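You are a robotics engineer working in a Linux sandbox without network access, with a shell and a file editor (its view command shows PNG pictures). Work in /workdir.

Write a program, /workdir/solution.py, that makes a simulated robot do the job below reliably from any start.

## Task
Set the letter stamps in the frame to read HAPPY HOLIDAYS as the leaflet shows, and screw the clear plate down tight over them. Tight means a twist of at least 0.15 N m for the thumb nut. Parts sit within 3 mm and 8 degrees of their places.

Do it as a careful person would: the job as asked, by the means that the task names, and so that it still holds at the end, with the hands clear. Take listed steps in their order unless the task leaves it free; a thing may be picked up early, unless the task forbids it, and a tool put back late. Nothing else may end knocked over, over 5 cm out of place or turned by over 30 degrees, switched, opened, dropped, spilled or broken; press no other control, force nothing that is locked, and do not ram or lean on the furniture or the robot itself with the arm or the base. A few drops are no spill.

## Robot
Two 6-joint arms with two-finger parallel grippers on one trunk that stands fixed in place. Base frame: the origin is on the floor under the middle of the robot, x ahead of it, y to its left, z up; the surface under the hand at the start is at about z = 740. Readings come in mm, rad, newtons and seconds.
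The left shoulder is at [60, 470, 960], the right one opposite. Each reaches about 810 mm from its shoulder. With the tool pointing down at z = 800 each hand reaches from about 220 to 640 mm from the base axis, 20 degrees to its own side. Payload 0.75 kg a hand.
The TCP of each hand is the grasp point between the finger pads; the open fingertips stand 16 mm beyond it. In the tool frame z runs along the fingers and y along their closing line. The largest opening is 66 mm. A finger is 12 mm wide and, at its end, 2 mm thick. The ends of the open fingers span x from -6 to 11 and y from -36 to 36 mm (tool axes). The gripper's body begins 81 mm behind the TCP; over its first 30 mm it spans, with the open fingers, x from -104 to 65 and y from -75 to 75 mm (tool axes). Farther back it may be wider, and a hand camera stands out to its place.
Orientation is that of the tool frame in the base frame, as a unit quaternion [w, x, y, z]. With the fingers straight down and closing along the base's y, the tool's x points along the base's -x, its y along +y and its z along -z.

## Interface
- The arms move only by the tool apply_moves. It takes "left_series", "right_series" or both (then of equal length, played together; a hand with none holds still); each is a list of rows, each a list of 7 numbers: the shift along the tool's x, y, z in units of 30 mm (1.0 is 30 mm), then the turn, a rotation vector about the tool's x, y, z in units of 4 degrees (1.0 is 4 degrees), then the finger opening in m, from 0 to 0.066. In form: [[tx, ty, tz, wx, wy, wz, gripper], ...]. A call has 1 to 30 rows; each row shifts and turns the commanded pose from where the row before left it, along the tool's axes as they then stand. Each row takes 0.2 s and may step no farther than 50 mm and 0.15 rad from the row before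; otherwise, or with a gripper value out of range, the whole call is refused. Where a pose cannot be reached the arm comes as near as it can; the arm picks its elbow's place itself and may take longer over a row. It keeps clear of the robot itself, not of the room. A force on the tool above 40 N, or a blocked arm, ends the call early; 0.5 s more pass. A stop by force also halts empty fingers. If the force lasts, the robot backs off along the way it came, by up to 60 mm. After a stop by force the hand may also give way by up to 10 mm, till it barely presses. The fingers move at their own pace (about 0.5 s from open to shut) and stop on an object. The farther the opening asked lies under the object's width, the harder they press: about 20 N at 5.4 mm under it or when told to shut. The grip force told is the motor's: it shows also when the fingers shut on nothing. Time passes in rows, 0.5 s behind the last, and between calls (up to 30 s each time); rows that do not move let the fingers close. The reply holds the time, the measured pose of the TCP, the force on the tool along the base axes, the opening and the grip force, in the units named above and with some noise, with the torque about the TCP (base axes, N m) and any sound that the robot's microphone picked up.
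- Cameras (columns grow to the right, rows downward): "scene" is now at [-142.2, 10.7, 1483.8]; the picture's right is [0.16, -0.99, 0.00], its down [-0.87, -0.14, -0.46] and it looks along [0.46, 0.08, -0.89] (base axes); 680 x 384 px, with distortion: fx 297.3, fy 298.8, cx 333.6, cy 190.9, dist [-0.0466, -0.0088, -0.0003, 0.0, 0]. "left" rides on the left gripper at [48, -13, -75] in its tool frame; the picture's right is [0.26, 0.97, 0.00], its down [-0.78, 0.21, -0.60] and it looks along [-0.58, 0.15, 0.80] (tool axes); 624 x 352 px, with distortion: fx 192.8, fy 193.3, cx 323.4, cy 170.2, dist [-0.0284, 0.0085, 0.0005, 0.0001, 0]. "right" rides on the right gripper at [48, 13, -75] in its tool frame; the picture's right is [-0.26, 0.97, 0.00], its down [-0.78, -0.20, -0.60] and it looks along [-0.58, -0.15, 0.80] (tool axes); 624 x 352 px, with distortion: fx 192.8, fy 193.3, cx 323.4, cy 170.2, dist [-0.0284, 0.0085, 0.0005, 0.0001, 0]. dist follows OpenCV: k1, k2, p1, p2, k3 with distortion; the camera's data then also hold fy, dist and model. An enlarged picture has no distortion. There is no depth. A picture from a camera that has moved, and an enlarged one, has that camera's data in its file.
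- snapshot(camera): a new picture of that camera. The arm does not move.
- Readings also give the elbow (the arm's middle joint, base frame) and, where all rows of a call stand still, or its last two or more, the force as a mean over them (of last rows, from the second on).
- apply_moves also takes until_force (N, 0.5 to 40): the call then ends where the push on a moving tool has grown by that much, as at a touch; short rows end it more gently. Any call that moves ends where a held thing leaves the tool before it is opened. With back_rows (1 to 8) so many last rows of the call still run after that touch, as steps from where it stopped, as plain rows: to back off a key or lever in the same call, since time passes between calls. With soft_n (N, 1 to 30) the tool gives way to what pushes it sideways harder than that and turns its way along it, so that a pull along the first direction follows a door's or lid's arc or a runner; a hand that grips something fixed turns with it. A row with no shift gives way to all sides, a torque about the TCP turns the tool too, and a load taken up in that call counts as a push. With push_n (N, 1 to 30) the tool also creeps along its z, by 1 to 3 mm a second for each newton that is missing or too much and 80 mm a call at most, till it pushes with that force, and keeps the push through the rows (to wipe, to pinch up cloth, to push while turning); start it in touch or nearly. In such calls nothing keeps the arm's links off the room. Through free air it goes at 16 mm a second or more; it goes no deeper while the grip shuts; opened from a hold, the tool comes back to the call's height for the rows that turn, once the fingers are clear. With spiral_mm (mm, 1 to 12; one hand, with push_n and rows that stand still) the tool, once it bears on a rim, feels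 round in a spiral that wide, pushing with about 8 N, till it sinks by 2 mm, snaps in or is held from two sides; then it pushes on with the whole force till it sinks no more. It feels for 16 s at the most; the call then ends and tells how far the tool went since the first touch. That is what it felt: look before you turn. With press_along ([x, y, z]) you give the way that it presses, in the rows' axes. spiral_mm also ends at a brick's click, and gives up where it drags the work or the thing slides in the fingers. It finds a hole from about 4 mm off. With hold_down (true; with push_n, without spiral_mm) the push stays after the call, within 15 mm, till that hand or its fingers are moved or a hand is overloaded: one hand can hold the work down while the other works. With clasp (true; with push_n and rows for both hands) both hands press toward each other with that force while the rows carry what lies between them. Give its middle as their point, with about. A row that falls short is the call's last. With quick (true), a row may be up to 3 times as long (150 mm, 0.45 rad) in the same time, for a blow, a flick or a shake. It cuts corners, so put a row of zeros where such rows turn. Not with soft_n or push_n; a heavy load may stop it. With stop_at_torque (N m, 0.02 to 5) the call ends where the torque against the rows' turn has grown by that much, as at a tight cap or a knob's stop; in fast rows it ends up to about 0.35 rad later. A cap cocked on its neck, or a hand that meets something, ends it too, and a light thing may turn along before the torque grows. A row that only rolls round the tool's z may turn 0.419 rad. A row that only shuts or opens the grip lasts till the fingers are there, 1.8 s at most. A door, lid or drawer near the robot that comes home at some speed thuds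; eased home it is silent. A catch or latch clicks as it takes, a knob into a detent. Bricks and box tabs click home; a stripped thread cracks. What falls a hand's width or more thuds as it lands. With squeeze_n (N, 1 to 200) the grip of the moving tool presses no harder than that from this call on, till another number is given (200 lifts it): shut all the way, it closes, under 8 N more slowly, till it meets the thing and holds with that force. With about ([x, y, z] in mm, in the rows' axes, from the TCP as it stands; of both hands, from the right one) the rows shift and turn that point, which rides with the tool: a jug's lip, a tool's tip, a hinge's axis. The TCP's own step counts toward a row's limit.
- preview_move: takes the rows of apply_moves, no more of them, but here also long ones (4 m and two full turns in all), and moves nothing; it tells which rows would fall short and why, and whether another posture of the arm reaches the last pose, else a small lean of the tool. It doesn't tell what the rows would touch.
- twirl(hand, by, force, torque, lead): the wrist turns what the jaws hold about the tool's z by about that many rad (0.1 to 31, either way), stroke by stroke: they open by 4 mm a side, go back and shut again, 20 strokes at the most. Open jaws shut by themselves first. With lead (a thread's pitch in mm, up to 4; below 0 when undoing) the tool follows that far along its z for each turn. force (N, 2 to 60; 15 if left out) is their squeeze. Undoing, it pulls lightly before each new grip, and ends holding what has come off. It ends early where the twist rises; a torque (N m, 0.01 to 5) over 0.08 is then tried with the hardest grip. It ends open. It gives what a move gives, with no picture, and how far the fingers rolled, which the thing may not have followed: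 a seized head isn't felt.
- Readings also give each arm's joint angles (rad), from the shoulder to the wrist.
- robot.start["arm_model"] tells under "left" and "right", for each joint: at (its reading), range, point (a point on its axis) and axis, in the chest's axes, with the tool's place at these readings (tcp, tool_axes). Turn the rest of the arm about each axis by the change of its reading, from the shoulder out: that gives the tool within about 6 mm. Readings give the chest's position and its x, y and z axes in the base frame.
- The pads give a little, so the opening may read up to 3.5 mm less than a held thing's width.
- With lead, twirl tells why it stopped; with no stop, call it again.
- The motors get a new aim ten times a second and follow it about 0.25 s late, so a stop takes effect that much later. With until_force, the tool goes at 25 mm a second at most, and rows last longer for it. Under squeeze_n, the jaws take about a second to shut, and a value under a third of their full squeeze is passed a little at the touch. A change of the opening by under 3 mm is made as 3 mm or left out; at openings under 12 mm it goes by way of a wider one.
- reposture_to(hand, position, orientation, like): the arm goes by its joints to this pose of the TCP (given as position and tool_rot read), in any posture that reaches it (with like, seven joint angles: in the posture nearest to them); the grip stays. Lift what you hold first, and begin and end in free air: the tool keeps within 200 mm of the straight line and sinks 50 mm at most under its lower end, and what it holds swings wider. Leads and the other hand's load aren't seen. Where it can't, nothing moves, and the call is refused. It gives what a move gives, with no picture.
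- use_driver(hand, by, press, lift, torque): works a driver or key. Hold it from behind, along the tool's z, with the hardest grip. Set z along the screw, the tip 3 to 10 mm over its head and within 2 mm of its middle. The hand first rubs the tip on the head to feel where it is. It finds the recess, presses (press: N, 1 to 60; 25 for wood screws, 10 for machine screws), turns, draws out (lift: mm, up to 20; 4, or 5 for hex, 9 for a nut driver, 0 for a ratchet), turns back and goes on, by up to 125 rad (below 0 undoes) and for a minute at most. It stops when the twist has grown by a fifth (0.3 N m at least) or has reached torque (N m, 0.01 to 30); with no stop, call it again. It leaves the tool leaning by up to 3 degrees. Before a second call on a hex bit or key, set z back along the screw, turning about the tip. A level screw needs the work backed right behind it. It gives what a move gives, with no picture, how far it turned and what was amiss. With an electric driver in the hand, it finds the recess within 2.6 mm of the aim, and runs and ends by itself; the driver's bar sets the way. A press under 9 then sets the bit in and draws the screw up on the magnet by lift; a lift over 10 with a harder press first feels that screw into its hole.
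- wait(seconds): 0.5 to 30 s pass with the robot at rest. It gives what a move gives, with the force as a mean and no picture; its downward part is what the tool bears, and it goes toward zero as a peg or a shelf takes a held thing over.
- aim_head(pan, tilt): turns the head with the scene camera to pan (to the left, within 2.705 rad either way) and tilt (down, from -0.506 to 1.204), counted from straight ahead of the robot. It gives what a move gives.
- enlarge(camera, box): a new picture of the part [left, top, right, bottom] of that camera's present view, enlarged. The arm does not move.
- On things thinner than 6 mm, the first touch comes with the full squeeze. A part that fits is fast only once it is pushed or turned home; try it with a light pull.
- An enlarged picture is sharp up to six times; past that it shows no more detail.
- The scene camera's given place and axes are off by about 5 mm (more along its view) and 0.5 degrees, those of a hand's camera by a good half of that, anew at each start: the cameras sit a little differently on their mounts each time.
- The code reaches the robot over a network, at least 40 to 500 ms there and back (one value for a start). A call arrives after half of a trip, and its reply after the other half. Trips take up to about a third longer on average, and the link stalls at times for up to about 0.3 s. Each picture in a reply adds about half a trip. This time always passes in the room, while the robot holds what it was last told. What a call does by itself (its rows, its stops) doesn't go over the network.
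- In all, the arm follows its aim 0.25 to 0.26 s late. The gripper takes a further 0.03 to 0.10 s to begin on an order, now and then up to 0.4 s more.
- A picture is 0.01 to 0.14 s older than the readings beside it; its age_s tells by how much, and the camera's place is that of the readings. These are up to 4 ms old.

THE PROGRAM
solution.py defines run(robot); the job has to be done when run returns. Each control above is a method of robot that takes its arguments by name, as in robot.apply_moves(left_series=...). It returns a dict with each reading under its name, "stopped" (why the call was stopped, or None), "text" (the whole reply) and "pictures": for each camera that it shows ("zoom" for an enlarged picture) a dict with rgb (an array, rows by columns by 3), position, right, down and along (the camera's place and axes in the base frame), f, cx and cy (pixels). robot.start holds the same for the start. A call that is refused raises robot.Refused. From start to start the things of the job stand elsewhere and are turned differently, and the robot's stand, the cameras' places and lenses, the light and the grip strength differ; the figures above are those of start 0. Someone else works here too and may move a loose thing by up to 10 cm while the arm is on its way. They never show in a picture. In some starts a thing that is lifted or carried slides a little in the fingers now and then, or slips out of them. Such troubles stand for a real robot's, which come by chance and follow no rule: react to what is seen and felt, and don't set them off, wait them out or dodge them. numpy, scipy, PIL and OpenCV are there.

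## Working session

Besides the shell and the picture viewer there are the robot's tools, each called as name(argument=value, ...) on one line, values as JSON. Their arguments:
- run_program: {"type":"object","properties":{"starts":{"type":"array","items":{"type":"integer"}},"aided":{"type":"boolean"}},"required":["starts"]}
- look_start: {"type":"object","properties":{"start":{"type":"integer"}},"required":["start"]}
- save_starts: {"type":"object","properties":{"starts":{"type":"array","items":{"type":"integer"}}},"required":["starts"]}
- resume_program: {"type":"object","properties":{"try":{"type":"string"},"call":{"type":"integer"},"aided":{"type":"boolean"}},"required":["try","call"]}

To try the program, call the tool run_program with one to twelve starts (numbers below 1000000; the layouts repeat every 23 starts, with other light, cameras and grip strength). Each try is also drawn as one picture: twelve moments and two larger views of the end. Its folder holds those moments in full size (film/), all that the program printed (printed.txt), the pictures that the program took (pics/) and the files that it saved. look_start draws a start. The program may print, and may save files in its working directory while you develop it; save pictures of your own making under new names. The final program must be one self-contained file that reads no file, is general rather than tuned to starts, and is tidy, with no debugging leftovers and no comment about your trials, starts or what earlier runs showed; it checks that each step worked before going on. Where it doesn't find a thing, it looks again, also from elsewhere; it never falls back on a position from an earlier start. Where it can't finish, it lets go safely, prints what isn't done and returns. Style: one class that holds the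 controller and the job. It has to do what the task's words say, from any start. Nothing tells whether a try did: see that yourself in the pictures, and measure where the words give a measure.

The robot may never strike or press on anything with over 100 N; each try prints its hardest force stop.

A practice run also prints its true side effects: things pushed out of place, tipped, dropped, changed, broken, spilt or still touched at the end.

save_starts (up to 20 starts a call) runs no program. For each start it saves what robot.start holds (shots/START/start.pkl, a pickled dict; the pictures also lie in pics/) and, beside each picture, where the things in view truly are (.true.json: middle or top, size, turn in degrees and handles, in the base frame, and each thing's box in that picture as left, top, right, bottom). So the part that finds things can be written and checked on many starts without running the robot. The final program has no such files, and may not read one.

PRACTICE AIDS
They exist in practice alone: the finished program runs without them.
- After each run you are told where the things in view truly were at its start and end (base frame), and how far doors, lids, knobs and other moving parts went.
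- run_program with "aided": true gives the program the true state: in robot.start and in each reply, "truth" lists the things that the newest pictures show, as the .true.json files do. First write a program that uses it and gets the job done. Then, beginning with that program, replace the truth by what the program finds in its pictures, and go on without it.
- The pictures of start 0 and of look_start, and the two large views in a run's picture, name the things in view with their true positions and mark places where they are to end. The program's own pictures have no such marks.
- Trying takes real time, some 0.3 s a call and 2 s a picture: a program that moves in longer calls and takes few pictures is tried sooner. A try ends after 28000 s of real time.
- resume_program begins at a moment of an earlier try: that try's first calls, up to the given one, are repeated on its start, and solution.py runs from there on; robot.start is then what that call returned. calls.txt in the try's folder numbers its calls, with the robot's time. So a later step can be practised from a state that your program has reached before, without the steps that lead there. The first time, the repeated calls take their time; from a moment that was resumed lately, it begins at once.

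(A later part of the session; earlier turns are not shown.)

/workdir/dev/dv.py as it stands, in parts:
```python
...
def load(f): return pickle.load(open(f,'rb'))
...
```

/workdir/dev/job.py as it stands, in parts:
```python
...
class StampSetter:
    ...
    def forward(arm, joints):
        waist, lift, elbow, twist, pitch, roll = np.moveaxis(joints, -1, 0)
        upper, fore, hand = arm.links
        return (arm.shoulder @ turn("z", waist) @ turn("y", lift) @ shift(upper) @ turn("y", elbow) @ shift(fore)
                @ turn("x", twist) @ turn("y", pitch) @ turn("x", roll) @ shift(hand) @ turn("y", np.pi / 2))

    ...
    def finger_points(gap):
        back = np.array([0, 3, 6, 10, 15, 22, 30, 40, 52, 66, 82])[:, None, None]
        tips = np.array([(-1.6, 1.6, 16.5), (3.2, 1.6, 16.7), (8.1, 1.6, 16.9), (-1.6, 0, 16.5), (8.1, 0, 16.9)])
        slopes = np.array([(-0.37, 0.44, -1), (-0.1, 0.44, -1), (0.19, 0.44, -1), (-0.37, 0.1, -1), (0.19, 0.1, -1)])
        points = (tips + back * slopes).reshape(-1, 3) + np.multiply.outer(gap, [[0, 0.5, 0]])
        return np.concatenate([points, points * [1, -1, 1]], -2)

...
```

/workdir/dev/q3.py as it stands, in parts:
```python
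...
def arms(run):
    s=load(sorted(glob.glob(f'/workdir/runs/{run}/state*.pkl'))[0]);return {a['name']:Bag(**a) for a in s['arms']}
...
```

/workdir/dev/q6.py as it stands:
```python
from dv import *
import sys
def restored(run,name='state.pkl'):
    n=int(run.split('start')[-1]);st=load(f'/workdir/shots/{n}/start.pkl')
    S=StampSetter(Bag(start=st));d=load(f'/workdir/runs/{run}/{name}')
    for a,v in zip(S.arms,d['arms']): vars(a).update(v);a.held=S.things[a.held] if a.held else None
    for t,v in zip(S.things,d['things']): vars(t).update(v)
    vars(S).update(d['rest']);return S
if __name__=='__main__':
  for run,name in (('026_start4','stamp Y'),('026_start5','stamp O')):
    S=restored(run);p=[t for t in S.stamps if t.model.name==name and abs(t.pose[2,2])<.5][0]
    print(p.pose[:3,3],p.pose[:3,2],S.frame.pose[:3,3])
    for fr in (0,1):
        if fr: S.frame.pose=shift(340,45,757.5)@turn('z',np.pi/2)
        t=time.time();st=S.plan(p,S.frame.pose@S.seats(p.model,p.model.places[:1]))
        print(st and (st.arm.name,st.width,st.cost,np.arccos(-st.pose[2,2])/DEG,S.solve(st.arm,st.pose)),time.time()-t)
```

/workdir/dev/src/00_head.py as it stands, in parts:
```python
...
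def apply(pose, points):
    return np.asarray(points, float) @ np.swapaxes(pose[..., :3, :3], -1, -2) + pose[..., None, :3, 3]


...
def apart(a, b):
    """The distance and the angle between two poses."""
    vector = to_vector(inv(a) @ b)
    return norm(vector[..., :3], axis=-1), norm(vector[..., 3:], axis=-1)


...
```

```bash
cd /workdir/dev; python3 - <<'E'
from q6 import *
S=restored('028_start5');tr,dr=load('/workdir/runs/028_start5/trace.pkl');a=S.arms[0]
for d in dr:
    if d['call'] in (302,303,337):
        P=S.forward(a,np.vstack([d['c0'],d['c']]));tips=apply(P,S.finger_points(56.))[...,2].min(1)
        print(d['call'],'%.0f mm %.0f deg'%(apart(P[0],P[-1])[0],apart(P[0],P[-1])[1]/DEG),np.round(tips).tolist())
E
```

```text
303 24 mm 178 deg [788.0, 792.0, 789.0, 786.0, 783.0, 780.0, 778.0, 776.0, 774.0, 772.0, 771.0, 770.0, 769.0, 769.0, 769.0, 769.0, 769.0, 769.0, 770.0, 771.0, 771.0, 772.0, 773.0, 774.0, 776.0, 777.0, 779.0, 780.0, 782.0, 784.0, 785.0, 787.0, 789.0, 791.0, 793.0, 794.0, 796.0, 798.0, 800.0, 802.0, 804.0, 805.0, 807.0, 807.0, 800.0]
337 19 mm 100 deg [800.0, 810.0, 806.0, 802.0, 799.0, 796.0, 793.0, 792.0, 790.0, 790.0, 790.0, 790.0, 791.0, 793.0, 795.0, 797.0, 801.0, 804.0, 808.0, 812.0, 817.0, 822.0, 827.0, 827.0, 812.0]
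```

```bash
cd /workdir; ls; ls dev dev/src tools; wc -l dev/src/*.py dev/job.py
```

```text
dev
pics
runs
shots
solution.py
start0
tools
view
dev:
__pycache__
base.py
c1.py
c2.pkl
c2.py
c3.py
c4.py
core.py
d2.py
d3.py
dim.py
dv.py
e1.pkl
e1.py
e17.npy
e2.py
edge.py
f1.py
f2.py
f3.py
f4.py
f5.py
faces.pkl
g1.py
geo.py
job.py
kin.py
lastlook.py
lay0.pkl
lay1.pkl
lay10.pkl
lay11.pkl
lay2.pkl
lay3.pkl
lay4.pkl
lay5.pkl
lay6.pkl
lay7.pkl
lay8.pkl
lay9.pkl
m1.py
m2.py
m3.py
m4.py
m5.py
m6.py
o1.py
o2.py
o3.py
o4.py
ovs.py
p1.py
p2.py
p3.py
pairs.pkl
pairs.py
pairs2.py
poses9.pkl
q1.py
q2.py
q3.py
q4.py
q5.py
q6.py
q7.py
q8.py
q9.py
s1.py
s2.py
sol_dev.py
sol_job1.py
src
src_ctx4
src_ctx5
src_ctx6
wrap.py
x_insert.py

dev/src:
00_head.py
10_class.py
20_models.py
30_vision.py
40_survey.py
50_plan.py
60_handle.py
70_job.py

tools:
build.py
lay.py
lg.sh
mont.py
pm.py
sub.py
tr.py
   174 dev/src/00_head.py
   289 dev/src/10_class.py
    87 dev/src/20_models.py
   242 dev/src/30_vision.py
   292 dev/src/40_survey.py
   146 dev/src/50_plan.py
   314 dev/src/60_handle.py
    69 dev/src/70_job.py
  1613 dev/job.py
  3226 total
```

```bash
cd /workdir; cat dev/src/00_head.py dev/src/10_class.py
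```

```text
"""Set letter stamps to HAPPY HOLIDAYS in their frame and screw the clear plate down over them.

Lengths are in mm and angles in rad; a pose is a 4 x 4 matrix in the base frame.
"""
from contextlib import suppress
from types import SimpleNamespace as Bag

import cv2
import numpy as np
from numpy.linalg import inv, norm
from scipy.optimize import least_squares
from scipy.spatial import ConvexHull
from scipy.spatial.transform import Rotation

DEG = np.pi / 180
TABLE, TABLE_SIDE, TABLE_END = 740.0, 690.0, 900.0

# Head colour (log red/green, log yellow/blue, brightness against the table), ink (1 white, -1 black)
# and outline (tenths of a mm) of each letter.
LETTERS = {
    "H": ((-0.40, 0.11, 0.5), 1, "-46,54 -46,-54 -23,-54 -23,-8 23,-8 23,-54 46,-54 46,54 23,54 23,11 -23,11 -23,54"),
    "A": ((1.00, 0.42, 0.5), 1, "-13,54 -52,-54 -29,-54 -20,-27 20,-27 29,-54 52,-54 13,54 | 0,36 15,-9 -15,-9"),
    "P": ((0.40, 0.07, 0.8), -1, "-43,54 -43,-54 -21,-54 -21,-16 15,-15 29,-9 38,0 43,12 43,27 38,40 26,50 10,54"
                                 " | -21,36 3,37 16,33 22,22 19,8 7,1 -21,1"),
    "Y": ((0.36, 0.42, 0.45), 1, "-48,54 -11,-10 -11,-54 11,-54 11,-10 48,54 25,54 0,9 -25,54"),
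    "O": ((0.58, 0.75, 0.7), 1, "0,55 24,51 42,38 51,20 54,0 51,-20 42,-38 24,-51 0,-55 -24,-51 -42,-38 -51,-20 -54,0"
                                " -51,20 -42,38 -24,51 | 0,37 17,32 27,21 31,0 27,-21 17,-32 0,-37 -17,-32 -27,-21"
                                " -31,0 -27,21 -17,32"),
    "L": ((0.34, -0.30, 0.7), 1, "-40,54 -40,-54 40,-54 40,-36 -17,-36 -17,54"),
    "I": ((0.24, 0.98, 0.8), -1, "-11,54 -11,-54 11,-54 11,54"),
    "D": ((-0.17, -0.42, 0.6), 1, "-47,54 -47,-54 4,-54 30,-44 42,-28 48,-4 45,20 37,36 24,47 5,54"
                                  " | -25,36 -3,36 16,27 25,6 23,-15 14,-29 -3,-36 -25,-36"),
    "S": ((-0.37, -0.14, 0.8), -1, "-22,51 -36,42 -41,23 -34,5 18,-12 24,-23 16,-36 -6,-38 -19,-34 -25,-23 -45,-26"
                                   " -35,-45 -16,-53 10,-54 30,-49 42,-37 45,-20 35,0 -14,15 -21,27 -1,39 15,35 21,26"
                                   " 42,29 32,47 4,55"),
}
POCKETS = [(letter, (i - (len(word) - 1) / 2) * 21.0, y)
           for word, y in (("HAPPY", 20.0), ("HOLIDAYS", -20.0)) for i, letter in enumerate(word)]
STUDS = (-100.0, 100.0)

# Joints from the waist to the wrist's roll: the range that is used, and how far their readings are off as a rule.
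JOINT_LOW = np.array([-2.0, -2.9, 0.24, -1.7, 0.16, -2.95])
JOINT_HIGH = np.array([2.0, -0.175, 2.8, 1.7, 2.1, 2.95])
JOINT_ERROR = np.array([0.8, 0.5, 0.6, 2.5, 1.5, 0.8]) * DEG
FOLDED = np.array([0.1, -1.7, 1.9, 0.0, 1.37, 0.0])

# How far a command has to lead each joint, and how sure that is before it is learnt. The rows are for sag and for
# friction, and for the growth of each with the load.
DRAG = np.array([[0, -24, -7, 0, 0, 0], [3, 21, 8, 3.5, 4, 3.5], [0, -25, -8, 10, -6, 0], [0, 18, 4, 0, 0, 0]]) / 1000
DRAG_DOUBT = np.array([[1, 5, 5, 2, 2, 1], [1, 4, 3, 2, 2, 1], [0, 8, 8, 4, 4, 0], [0, 8, 5, 0, 0, 0]]) / 1000

# How far a fitted pose may stray from its guess, as shifts and turns in the base axes.
LEVEL = np.array([10, 10, 0.3, 0.001, 0.001, 0.2])
FLAT = np.array([10, 10, 4, 0.004, 0.004, 0.2])
RESTING = np.array([10, 10, 5, 0.05, 0.05, 0.2])
FREE = np.array([10, 10, 10, 0.1, 0.1, 0.2])

# The map of heights: its corner, its cell, the robot's stand, and the room beside the table, which the hands keep out of.
MAP_CORNER, MAP_CELL, MAP_SHAPE = np.array([0.0, -900.0]), 1.5, (700, 1200)
STAND_FRONT, STAND_TOP = 190.0, 845.0
ROOM_START, ROOM_SIDE, ROOM_TOP = 470.0, 635.0, 1300.0

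# Where the frame is worked on, in reach of both hands from straight above, and where parts are set down on their way.
WORK_PLACE = np.array([340.0, 45.0])
STOP_PLACES = np.array([(250, 0), (420, 70), (420, 0), (340, 260), (340, -200)])
ASIDE_PLACES = np.array([(300, 330), (300, -280)])
SEEK_PLACES = np.array([(x, y) for x in (320, 580) for y in (-420, -140, 140, 420)])
HOVER = 35.0
STEEPEST = 56 * DEG
REGRASP_COST = 5.0

# The height of a nut that is run down on the plate, the twist in N m that makes it tight, and the wrist's own friction.
NUT_HOME = 786.7
TIGHT, WRIST_FRICTION = 0.15, 0.06


def shift(x=0.0, y=0.0, z=0.0):
    x, y, z = np.broadcast_arrays(x, y, z)
    pose = np.tile(np.eye(4), x.shape + (1, 1))
    pose[..., 0, 3], pose[..., 1, 3], pose[..., 2, 3] = x, y, z
    return pose


def turn(axis, angle):
    i, j = {"x": (1, 2), "y": (2, 0), "z": (0, 1)}[axis]
    pose = np.tile(np.eye(4), np.shape(angle) + (1, 1))
    pose[..., i, i] = pose[..., j, j] = np.cos(angle)
    pose[..., j, i], pose[..., i, j] = np.sin(angle), -np.sin(angle)
    return pose


def from_vector(vector):
    """The pose of a shift and a rotation vector."""
    pose = shift(*vector[:3])
    pose[:3, :3] = Rotation.from_rotvec(vector[3:]).as_matrix()
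    return pose


def to_vector(pose):
    shifts = pose[..., :3, 3]
    return np.concatenate([shifts, Rotation.from_matrix(pose[..., :3, :3].reshape(-1, 3, 3)).as_rotvec().reshape(shifts.shape)], -1)


def apply(pose, points):
    return np.asarray(points, float) @ np.swapaxes(pose[..., :3, :3], -1, -2) + pose[..., None, :3, 3]


def heading(pose):
    return np.arctan2(pose[..., 1, 0], pose[..., 0, 0])


def apart(a, b):
    """The distance and the angle between two poses."""
    vector = to_vector(inv(a) @ b)
    return norm(vector[..., :3], axis=-1), norm(vector[..., 3:], axis=-1)


def wrap(angle, period=2 * np.pi):
    return (angle + period / 2) % period - period / 2


def ring(radius, z, x=0.0, corners=16):
    angles = np.arange(corners) * 2 * np.pi / corners
    return np.c_[x + radius * np.cos(angles), radius * np.sin(angles), np.full(corners, z)]


def oblong(length, width, z, x=0.0, y=0.0, cut=0.0):
    corners = [(1, 1), (-1, 1), (-1, -1), (1, -1)]
    cuts = [[(0, cut), (cut, 0)][::a * b] if cut else [(0, 0)] for a, b in corners]
    return np.array([(x + a * (length / 2 - u), y + b * (width / 2 - v), z)
                     for (a, b), pairs in zip(corners, cuts) for u, v in pairs])


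def solid(*rings, crease=0.5):
    """A convex body. Edges flatter than the crease (a cosine) show only on its silhouette."""
    points = np.vstack(rings)
    hull = ConvexHull(points)
    normals = hull.equations[:, :3]
    edges = [(*points[np.delete(hull.simplices[i], k)], normals[i], normals[j], normals[i] @ normals[j] < crease)
             for i, neighbours in enumerate(hull.neighbors) for k, j in enumerate(neighbours)
             if i < j and normals[i] @ normals[j] < 0.9999]
    triangles = points[hull.simplices]
    areas = norm(np.cross(triangles[:, 1] - triangles[:, 0], triangles[:, 2] - triangles[:, 0]), axis=1)
    mixes = np.array([(4, 1, 1), (1, 4, 1), (1, 1, 4), (3, 3, 1), (3, 1, 3), (1, 3, 3)])
    skin = (mixes / mixes.sum(1, keepdims=True) @ triangles[areas > 0.2 * areas.max()]).reshape(-1, 3)
    return Bag(points=points, planes=np.unique(hull.equations.round(5), axis=0), edges=edges, skin=skin)


def block(length, width, low, high, x=0.0, y=0.0, cut=0.0, bevel=0.0):
    levels = [(low, bevel), (low + bevel, 0), (high - bevel, 0), (high, bevel)] if bevel else [(low, 0), (high, 0)]
    return solid(*[oblong(length - 2 * inset, width - 2 * inset, z, x, y, cut) for z, inset in levels])


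def shape(solids, marks, spacing, **traits):
    """Bodies and the outlines marked on them, with all their edges sampled for matching against pictures."""
    edges = [edge for body in solids for edge in body.edges]
    for mark in marks:
        normal = np.cross(mark - mark.mean(0), np.roll(mark, -1, 0) - mark.mean(0)).sum(0)
        normal *= np.sign(normal[2]) / norm(normal)
        edges += [(a, b, normal, normal, True) for a, b in zip(mark, np.roll(mark, -1, 0))]
    samples = []
    for a, b, left, right, sharp in edges:
        length = norm(b - a)
        count = int(length / spacing + 0.6)
        samples += [(a + (b - a) * (k + 0.7) / (count + 0.4), (b - a) / length, left, right, sharp)
                    for k in range(count)]
    points, tangents, left, right, sharp = map(np.array, zip(*samples))
    bulk = traits.pop("bulk", solids + traits.pop("clear", []))
    corners = np.vstack([body.points for body in bulk])
    return Bag(solids=solids, bulk=bulk, corners=corners, radius=norm(corners, axis=1).max(), points=points,
               tangents=tangents, left=left, right=right, sharp=sharp,
               **{"colour": None, "glyph": None, "collar": None, **traits})


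class StampSetter:
    """The controller of both arms, and the job."""

    def __init__(self, robot):
        self.robot = robot
        self.reply = robot.start
        self.arms = [self.make_arm("left", 1), self.make_arm("right", -1)]
        self.frame, self.rack, self.tray, self.leaflet, self.plate = map(self.make_thing, (
            self.frame_model(), self.rack_model(), self.tray_model(), self.leaflet_model(), self.plate_model()))
        self.stamps = [self.make_thing(self.stamp_model(letter)) for letter, _, _ in POCKETS]
        self.nuts = [self.make_thing(model) for model in [self.nut_model()] * len(STUDS)]
        self.parts = [self.plate] + self.stamps + self.nuts
        self.fixtures = [self.frame, self.rack, self.tray, self.leaflet]
        self.things = self.fixtures + self.parts
        self.head = self.head_error = np.eye(4)
        self.twists, self.bumps, self.sticks = {}, 0, 0

    @staticmethod
    def make_thing(model):
        """pose is None while the thing is lost, last its pose before that; seat is its pose in the frame once it is set.

        misses counts the close looks in a row that did not find it; votes tell for each quarter turn how its letter reads.
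        """
        return Bag(model=model, pose=None, seat=None, last=None, misses=0, votes=np.zeros(4))

    @staticmethod
    def lose(thing):
        if thing.pose is not None:
            thing.last, thing.pose, thing.seat = thing.pose, None, None

    def make_arm(self, name, side):
        start = self.robot.start
        chain = start["arm_model"][name]
        shoulder, elbow, wrist = (np.array(chain["point"][i]) for i in (1, 3, 5))
        arm = Bag(name=name, side=side, shoulder=shift(*shoulder + start["chest position"]), offsets=np.zeros(6),
                  links=(norm(elbow - shoulder), norm(wrist - elbow), norm(chain["tcp"] - wrist)),
                  drag=DRAG, doubt=np.diag(DRAG_DOUBT.ravel() ** 2), gap=66.0, held=None, grip=None, parked=False,
                  cast=None)
        arm.joints = arm.command = self.inverse(arm, self.reading(arm))
        arm.mount = arm.told_mount = inv(self.reading(arm)) @ self.camera_pose(start["pictures"][name])
        return arm

    @staticmethod
    def check(condition, trouble):
        if not condition:
            raise RuntimeError(trouble)

    # ---------------------------------------------------------------- the arms

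    def reading(self, arm):
        pose = shift(*self.reply[arm.name + "_position"])
        pose[:3, :3] = Rotation.from_quat(np.roll(self.reply[arm.name + "_tool_rot"], -1)).as_matrix()
        return pose

    @staticmethod
    def forward(arm, joints):
        waist, lift, elbow, twist, pitch, roll = np.moveaxis(joints, -1, 0)
        upper, fore, hand = arm.links
        return (arm.shoulder @ turn("z", waist) @ turn("y", lift) @ shift(upper) @ turn("y", elbow) @ shift(fore)
                @ turn("x", twist) @ turn("y", pitch) @ turn("x", roll) @ shift(hand) @ turn("y", np.pi / 2))

    @staticmethod
    def inverse(arm, pose, straightest=0.0):
        """The joints for a tool pose, elbow up. Out of reach, the tool keeps its height and its axes and falls short."""
        upper, fore, hand = arm.links
        pose = inv(arm.shoulder) @ pose @ turn("y", -np.pi / 2)
        x, y, z = np.moveaxis(pose[..., :3, 3] - hand * pose[..., :3, 0], -1, 0)
        elbow = np.arccos(np.clip((x * x + y * y + z * z - upper ** 2 - fore ** 2) / (2 * upper * fore), -1, np.cos(straightest)))
        along, across = upper + fore * np.cos(elbow), fore * np.sin(elbow)
        waist, lift = np.arctan2(y, x), -np.arcsin(np.clip(z / np.hypot(along, across), -1, 1)) - np.arctan2(across, along)
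        rest = turn("y", -lift - elbow) @ turn("z", -waist) @ pose
        return np.stack([waist, lift, elbow, np.arctan2(rest[..., 1, 0], -rest[..., 2, 0]),
                         np.arccos(np.clip(rest[..., 0, 0], -1, 1)), np.arctan2(rest[..., 0, 1], rest[..., 0, 2])], -1)

    def tool(self, arm, joints=None):
        """Where the tool truly is, at the present joint readings or at others."""
        return self.forward(arm, (arm.joints if joints is None else joints) + arm.offsets)

    def solve(self, arm, pose):
        """The joint readings that truly bring the tool to a pose."""
        return self.inverse(arm, pose, JOINT_LOW[2] - 0.055 + arm.offsets[2]) - arm.offsets

    @staticmethod
    def within(joints, grace=0.0):
        return ((joints > JOINT_LOW - grace) & (joints < JOINT_HIGH + grace)).all(-1)

    def take_reply(self, reply):
        self.reply = reply
        for arm in self.arms:
            arm.joints = self.inverse(arm, self.reading(arm))
            if arm.held and self.gap(arm) < arm.held.model.width - 6:
                self.lose(arm.held)
                arm.held = None
            elif arm.held:
                arm.held.pose = self.tool(arm) @ arm.grip

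    def gap(self, arm):
        return self.reply[arm.name + "_finger_gap"]

    @staticmethod
    def drag_terms(joints, ways):
        """What the rows of an arm's drag count for in these postures, with the joints sliding these ways."""
        _, lift, elbow, twist, pitch, _ = np.moveaxis(joints, -1, 0)
        fore = np.cos(lift + elbow)
        hand = fore * np.cos(pitch) - np.sin(lift + elbow) * np.sin(pitch) * np.cos(twist)
        loads = np.stack([0 * lift, 0.61 * np.cos(lift) + 0.6 * fore + 0.18 * hand - 1, fore + 0.3 * hand - 0.9,
                          fore * np.sin(twist) * np.sin(pitch), hand, 0 * lift], -1)
        return np.stack(np.broadcast_arrays(1, ways, loads, ways * loads), -2)

    def lead(self, arm, joints, ways=0):
        """The commands that slide the joints these ways to a posture, or hold them there."""
        return joints + (arm.drag * self.drag_terms(joints, ways)).sum(-2)

    def slopes(self, arm):
        """How the fingertips shift and turn, in the base axes, for a turn of each joint."""
        tools = self.tool(arm, arm.joints + 1e-4 * np.eye(7, 6, -1))
        return np.c_[(tools[1:] - tools[0])[:, :3] @ [0, 0, 25, 1], to_vector(tools[1:] @ inv(tools[0]))[:, 3:]].T / 1e-4

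    def learn_drag(self, arm, goal, ways):
        """A Kalman step on where a move through free air has ended. A wild miss counts for little."""
        slopes = self.slopes(arm)
        miss = slopes @ (goal - arm.joints)
        effect = slopes @ np.hstack([np.diag(row) for row in self.drag_terms(goal, ways)])
        idle = slopes * (1 - abs(ways)) * DRAG[1] / 2
        noise = np.diag(np.array([0.7, 0.7, 1.2, 0.004, 0.004, 0.004]) ** 2) + idle @ idle.T
        spread = effect @ arm.doubt @ effect.T
        wild = max(1, miss @ inv(spread + noise) @ miss / 10)
        gain = arm.doubt @ effect.T @ inv(spread + noise * wild ** 2)
        arm.drag = arm.drag + (gain @ miss).reshape(4, 6)
        arm.doubt = arm.doubt - gain @ effect @ arm.doubt + np.diag(DRAG_DOUBT.ravel() ** 2) / 400

    def anchor(self, arm):
        """Make the robot's commanded pose, which strays as rows add up, a known one that holds the arm where it is."""
        command = self.lead(arm, arm.joints)
        pose = self.forward(arm, command)
        with suppress(self.robot.Refused):
            self.take_reply(self.robot.reposture_to(
                hand=arm.name, position=pose[:3, 3].tolist(), like=list(self.reply[arm.name + "_joint angles"]),
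                orientation=np.roll(Rotation.from_matrix(pose[:3, :3]).as_quat(), 1).tolist()))
            arm.command = command

    def send(self, arm, commands):
        """Play joint commands as rows."""
        poses = [self.forward(arm, arm.command)]
        for a, b in zip([arm.command, *commands], commands):
            distance, angle = apart(self.forward(arm, a), self.forward(arm, b))
            count = int(max(distance / 42, angle / 0.13)) + 1
            poses += list(self.forward(arm, np.linspace(a, b, count + 1)[1:]))
        steps = to_vector(inv(poses[:-1]) @ np.array(poses[1:])) / np.repeat([30, 4 * DEG], 3)
        rows = np.c_[steps, np.full(len(steps), arm.gap / 1000)].tolist()
        arm.command, arm.parked, held = commands[-1], False, arm.held
        for first in range(0, len(rows), 30):
            self.take_reply(self.robot.apply_moves(**{arm.name + "_series": rows[first:first + 30]}))
            trouble = "it slipped out of the fingers" if arm.held is not held else self.reply["stopped"]
            self.bumps += bool(self.reply["stopped"])
            if trouble:
                self.anchor(arm)
            self.check(not trouble, trouble)

    def drive(self, arm, path, free=True):
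        """Follow joint waypoints, leading each joint by its drag. A move through free air teaches the drag."""
        path = np.clip(np.atleast_2d(path), JOINT_LOW - 0.06, JOINT_HIGH + [0.06, 0.015, 0.06, 0.06, 0.06, 0.06])
        ways = np.clip(np.diff([arm.joints, *path], axis=0) / [0.0006, 0.001, 0.0015, 0.0015, 0.0015, 0.0015], -1, 1)
        leading = self.lead(arm, path, ways)
        self.send(arm, [*leading, leading[-1], self.lead(arm, path[-1])])
        if free:
            self.learn_drag(arm, path[-1], ways[-1])

    def glide(self, arm, pose, step=8.0, free=True):
        """Take the tool straight to a pose, in steps of this length."""
        here = self.tool(arm)
        change = to_vector(inv(here) @ pose)
        count = int(max(norm(change[:3]) / step, norm(change[3:]) / (step / 100))) + 1
        poses = np.array([here @ from_vector(change * k / count) for k in range(1, count + 1)])
        self.drive(arm, arm.joints + wrap(self.solve(arm, poses) - arm.joints), free)

    def settle(self, arm, pose, across, twist=0.8 * DEG):
        """Correct the tool in free air, with the least turn of the joints, till it stands at a pose or nearly."""
        tolerance = np.array([across, across, 2.5 * across, 0.9 * DEG, 0.9 * DEG, twist])
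        for tries in range(5):
            tool = self.tool(arm)
            miss = np.r_[(pose - tool)[:3] @ [0, 0, 25, 1], to_vector(pose @ inv(tool))[3:]] / tolerance
            if max(norm(miss[:3]), norm(miss[3:])) < 1 + 0.15 * tries:
                break
            slopes = self.slopes(arm) / tolerance[:, None]
            self.drive(arm, arm.joints + np.linalg.solve(slopes.T @ slopes + np.eye(6) / 0.02 ** 2, slopes.T @ miss))

    def roll(self, arm, angle, step, **limit):
        """Turn the wrist alone, in rows of this angle. True if the limit has stopped it; the arm then has to be anchored."""
        count = int(abs(angle) / step) + 1
        rows = [[0, 0, 0, 0, 0, angle / count / (4 * DEG), arm.gap / 1000]] * count
        arm.command = arm.command + [0, 0, 0, 0, 0, angle]
        for first in range(0, count, 30):
            self.take_reply(self.robot.apply_moves(**{arm.name + "_series": rows[first:first + 30]}, **limit))
            if self.reply["stopped"]:
                return True
        return False

    def twist(self, arm):
        """The torque with which the wrist turns forward what it holds."""
        return -self.reading(arm)[:3, 2] @ self.reply[arm.name + "_wrist_torque"] - WRIST_FRICTION

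    def set_gap(self, arm, gap):
        """Open or shut the fingers. Returns the gap that they reach."""
        arm.gap = gap
        self.send(arm, [arm.command])
        return self.gap(arm)

    def travel(self, arm, pose):
        """Go to a pose over everything in the way, with the other arm out of the way."""
        for other in self.arms:
            if other is not arm:
                self.park(other)
        self.swing(arm, pose)
        self.anchor(arm)

    def swing(self, arm, pose):
        """Go to a pose by the joints. The arm stays folded while it points past the side of the table."""
        stations = [arm.joints, self.solve(arm, pose)]
        outward = [joints[0] * arm.side > 0.7 for joints in stations]
        if outward[0] != outward[1]:
            stations.insert(1, FOLDED * [arm.side, 1, 1, 1, 1, 0] + np.mean(stations, 0) * [0, 0, 0, 0, 0, 1])
        counts = (abs(np.diff(stations, axis=0)) / [0.06, 0.06, 0.08, 0.1, 0.1, 0.11]).max(1).astype(int) + 2
        poses = self.tool(arm, np.vstack([stations[0], *(np.linspace(a, b, count)[1:]
                                                         for a, b, count in zip(stations, stations[1:], counts))]))
        ground = self.ground(arm.held)
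        room = self.headroom(ground.wide, poses, self.hand_points(arm.gap))
        if arm.held:
            room = np.minimum(room, self.headroom(ground.wide, poses @ arm.grip, arm.held.model.corners))
        rise = 18 - room.min()
        if rise > 4 and apart(poses[0], pose)[0] > 15:
            slope = shift(z=np.linspace(0, min(rise, 150), int(min(rise, 150) / 15) + 2)[:, None])
            poses = np.vstack([slope[1:, 0] @ poses[0], slope[-1] @ poses[1:], slope[-2::-1, 0] @ pose])
        else:
            poses = poses[1:]
        self.drive(arm, self.solve(arm, poses))

    def park(self, arm):
        """Take the hand aside, out of the head camera's view and out of the other arm's way."""
        if not arm.parked:
            pose = shift(150, 700 * arm.side, 1030) @ turn("z", arm.side * np.pi / 4) @ turn("y", np.pi)
            self.swing(arm, pose)
            arm.parked = True

    # ---------------------------------------------------------------- room to move in

    @staticmethod
    def cells(points):
        return np.clip(np.round((points[..., :2] - MAP_CORNER) / MAP_CELL).astype(int), 0, np.array(MAP_SHAPE) - 1)

    def heights(self, things):
        """A map of how high these things, the robot's stand and the furniture around the table rise."""
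        heights = np.full(MAP_SHAPE, TABLE, np.float32)
        (front, right), (side, left), (end, _) = self.cells(np.array([(STAND_FRONT, -ROOM_SIDE), (ROOM_START, ROOM_SIDE), (TABLE_END, 0)]))
        heights[:front] = STAND_TOP
        heights[side:, :right] = heights[side:, left:] = heights[end:] = ROOM_TOP
        bodies = [apply(thing.pose, body.points) for thing in things if thing.pose is not None for body in thing.model.bulk]
        for points in sorted(bodies, key=lambda points: points[:, 2].max()):
            cv2.fillConvexPoly(heights, cv2.convexHull(np.int32(self.cells(points)[:, ::-1])), points[:, 2].max())
        return heights

    def ground(self, but=None):
        """The heights of all things but one and what is set in it, grown by a tight and by a wide margin."""
        heights = self.heights([thing for thing in self.things
                                if thing is not but and (but is not self.frame or thing.seat is None)])
        return Bag(heights=heights, tight=cv2.dilate(heights, np.ones((3, 3))),
                   wide=cv2.dilate(heights, cv2.getStructuringElement(cv2.MORPH_ELLIPSE, (13, 13))))

    def headroom(self, heights, poses, points):
        """For each pose, how far the lowest of these points on it stays above a map of heights."""
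        world = apply(poses, points)
        cells = self.cells(world)
        return (world[..., 2] - heights[cells[..., 0], cells[..., 1]]).min(-1)

    @staticmethod
    def finger_points(gap):
        back = np.array([0, 3, 6, 10, 15, 22, 30, 40, 52, 66, 82])[:, None, None]
        tips = np.array([(-1.6, 1.6, 16.5), (3.2, 1.6, 16.7), (8.1, 1.6, 16.9), (-1.6, 0, 16.5), (8.1, 0, 16.9)])
        slopes = np.array([(-0.37, 0.44, -1), (-0.1, 0.44, -1), (0.19, 0.44, -1), (-0.37, 0.1, -1), (0.19, 0.1, -1)])
        points = (tips + back * slopes).reshape(-1, 3) + np.multiply.outer(gap, [[0, 0.5, 0]])
        return np.concatenate([points, points * [1, -1, 1]], -2)

    @staticmethod
    def body_points():
        return np.array([(x, y, z) for x in np.linspace(-104, 65, 9) for y in np.linspace(-75, 75, 9)
                         for z in (-81, -111, -150) if z == -81 or x in (-104, 65)])

    def hand_points(self, gap):
        return np.vstack([self.finger_points(gap), self.body_points()])
```

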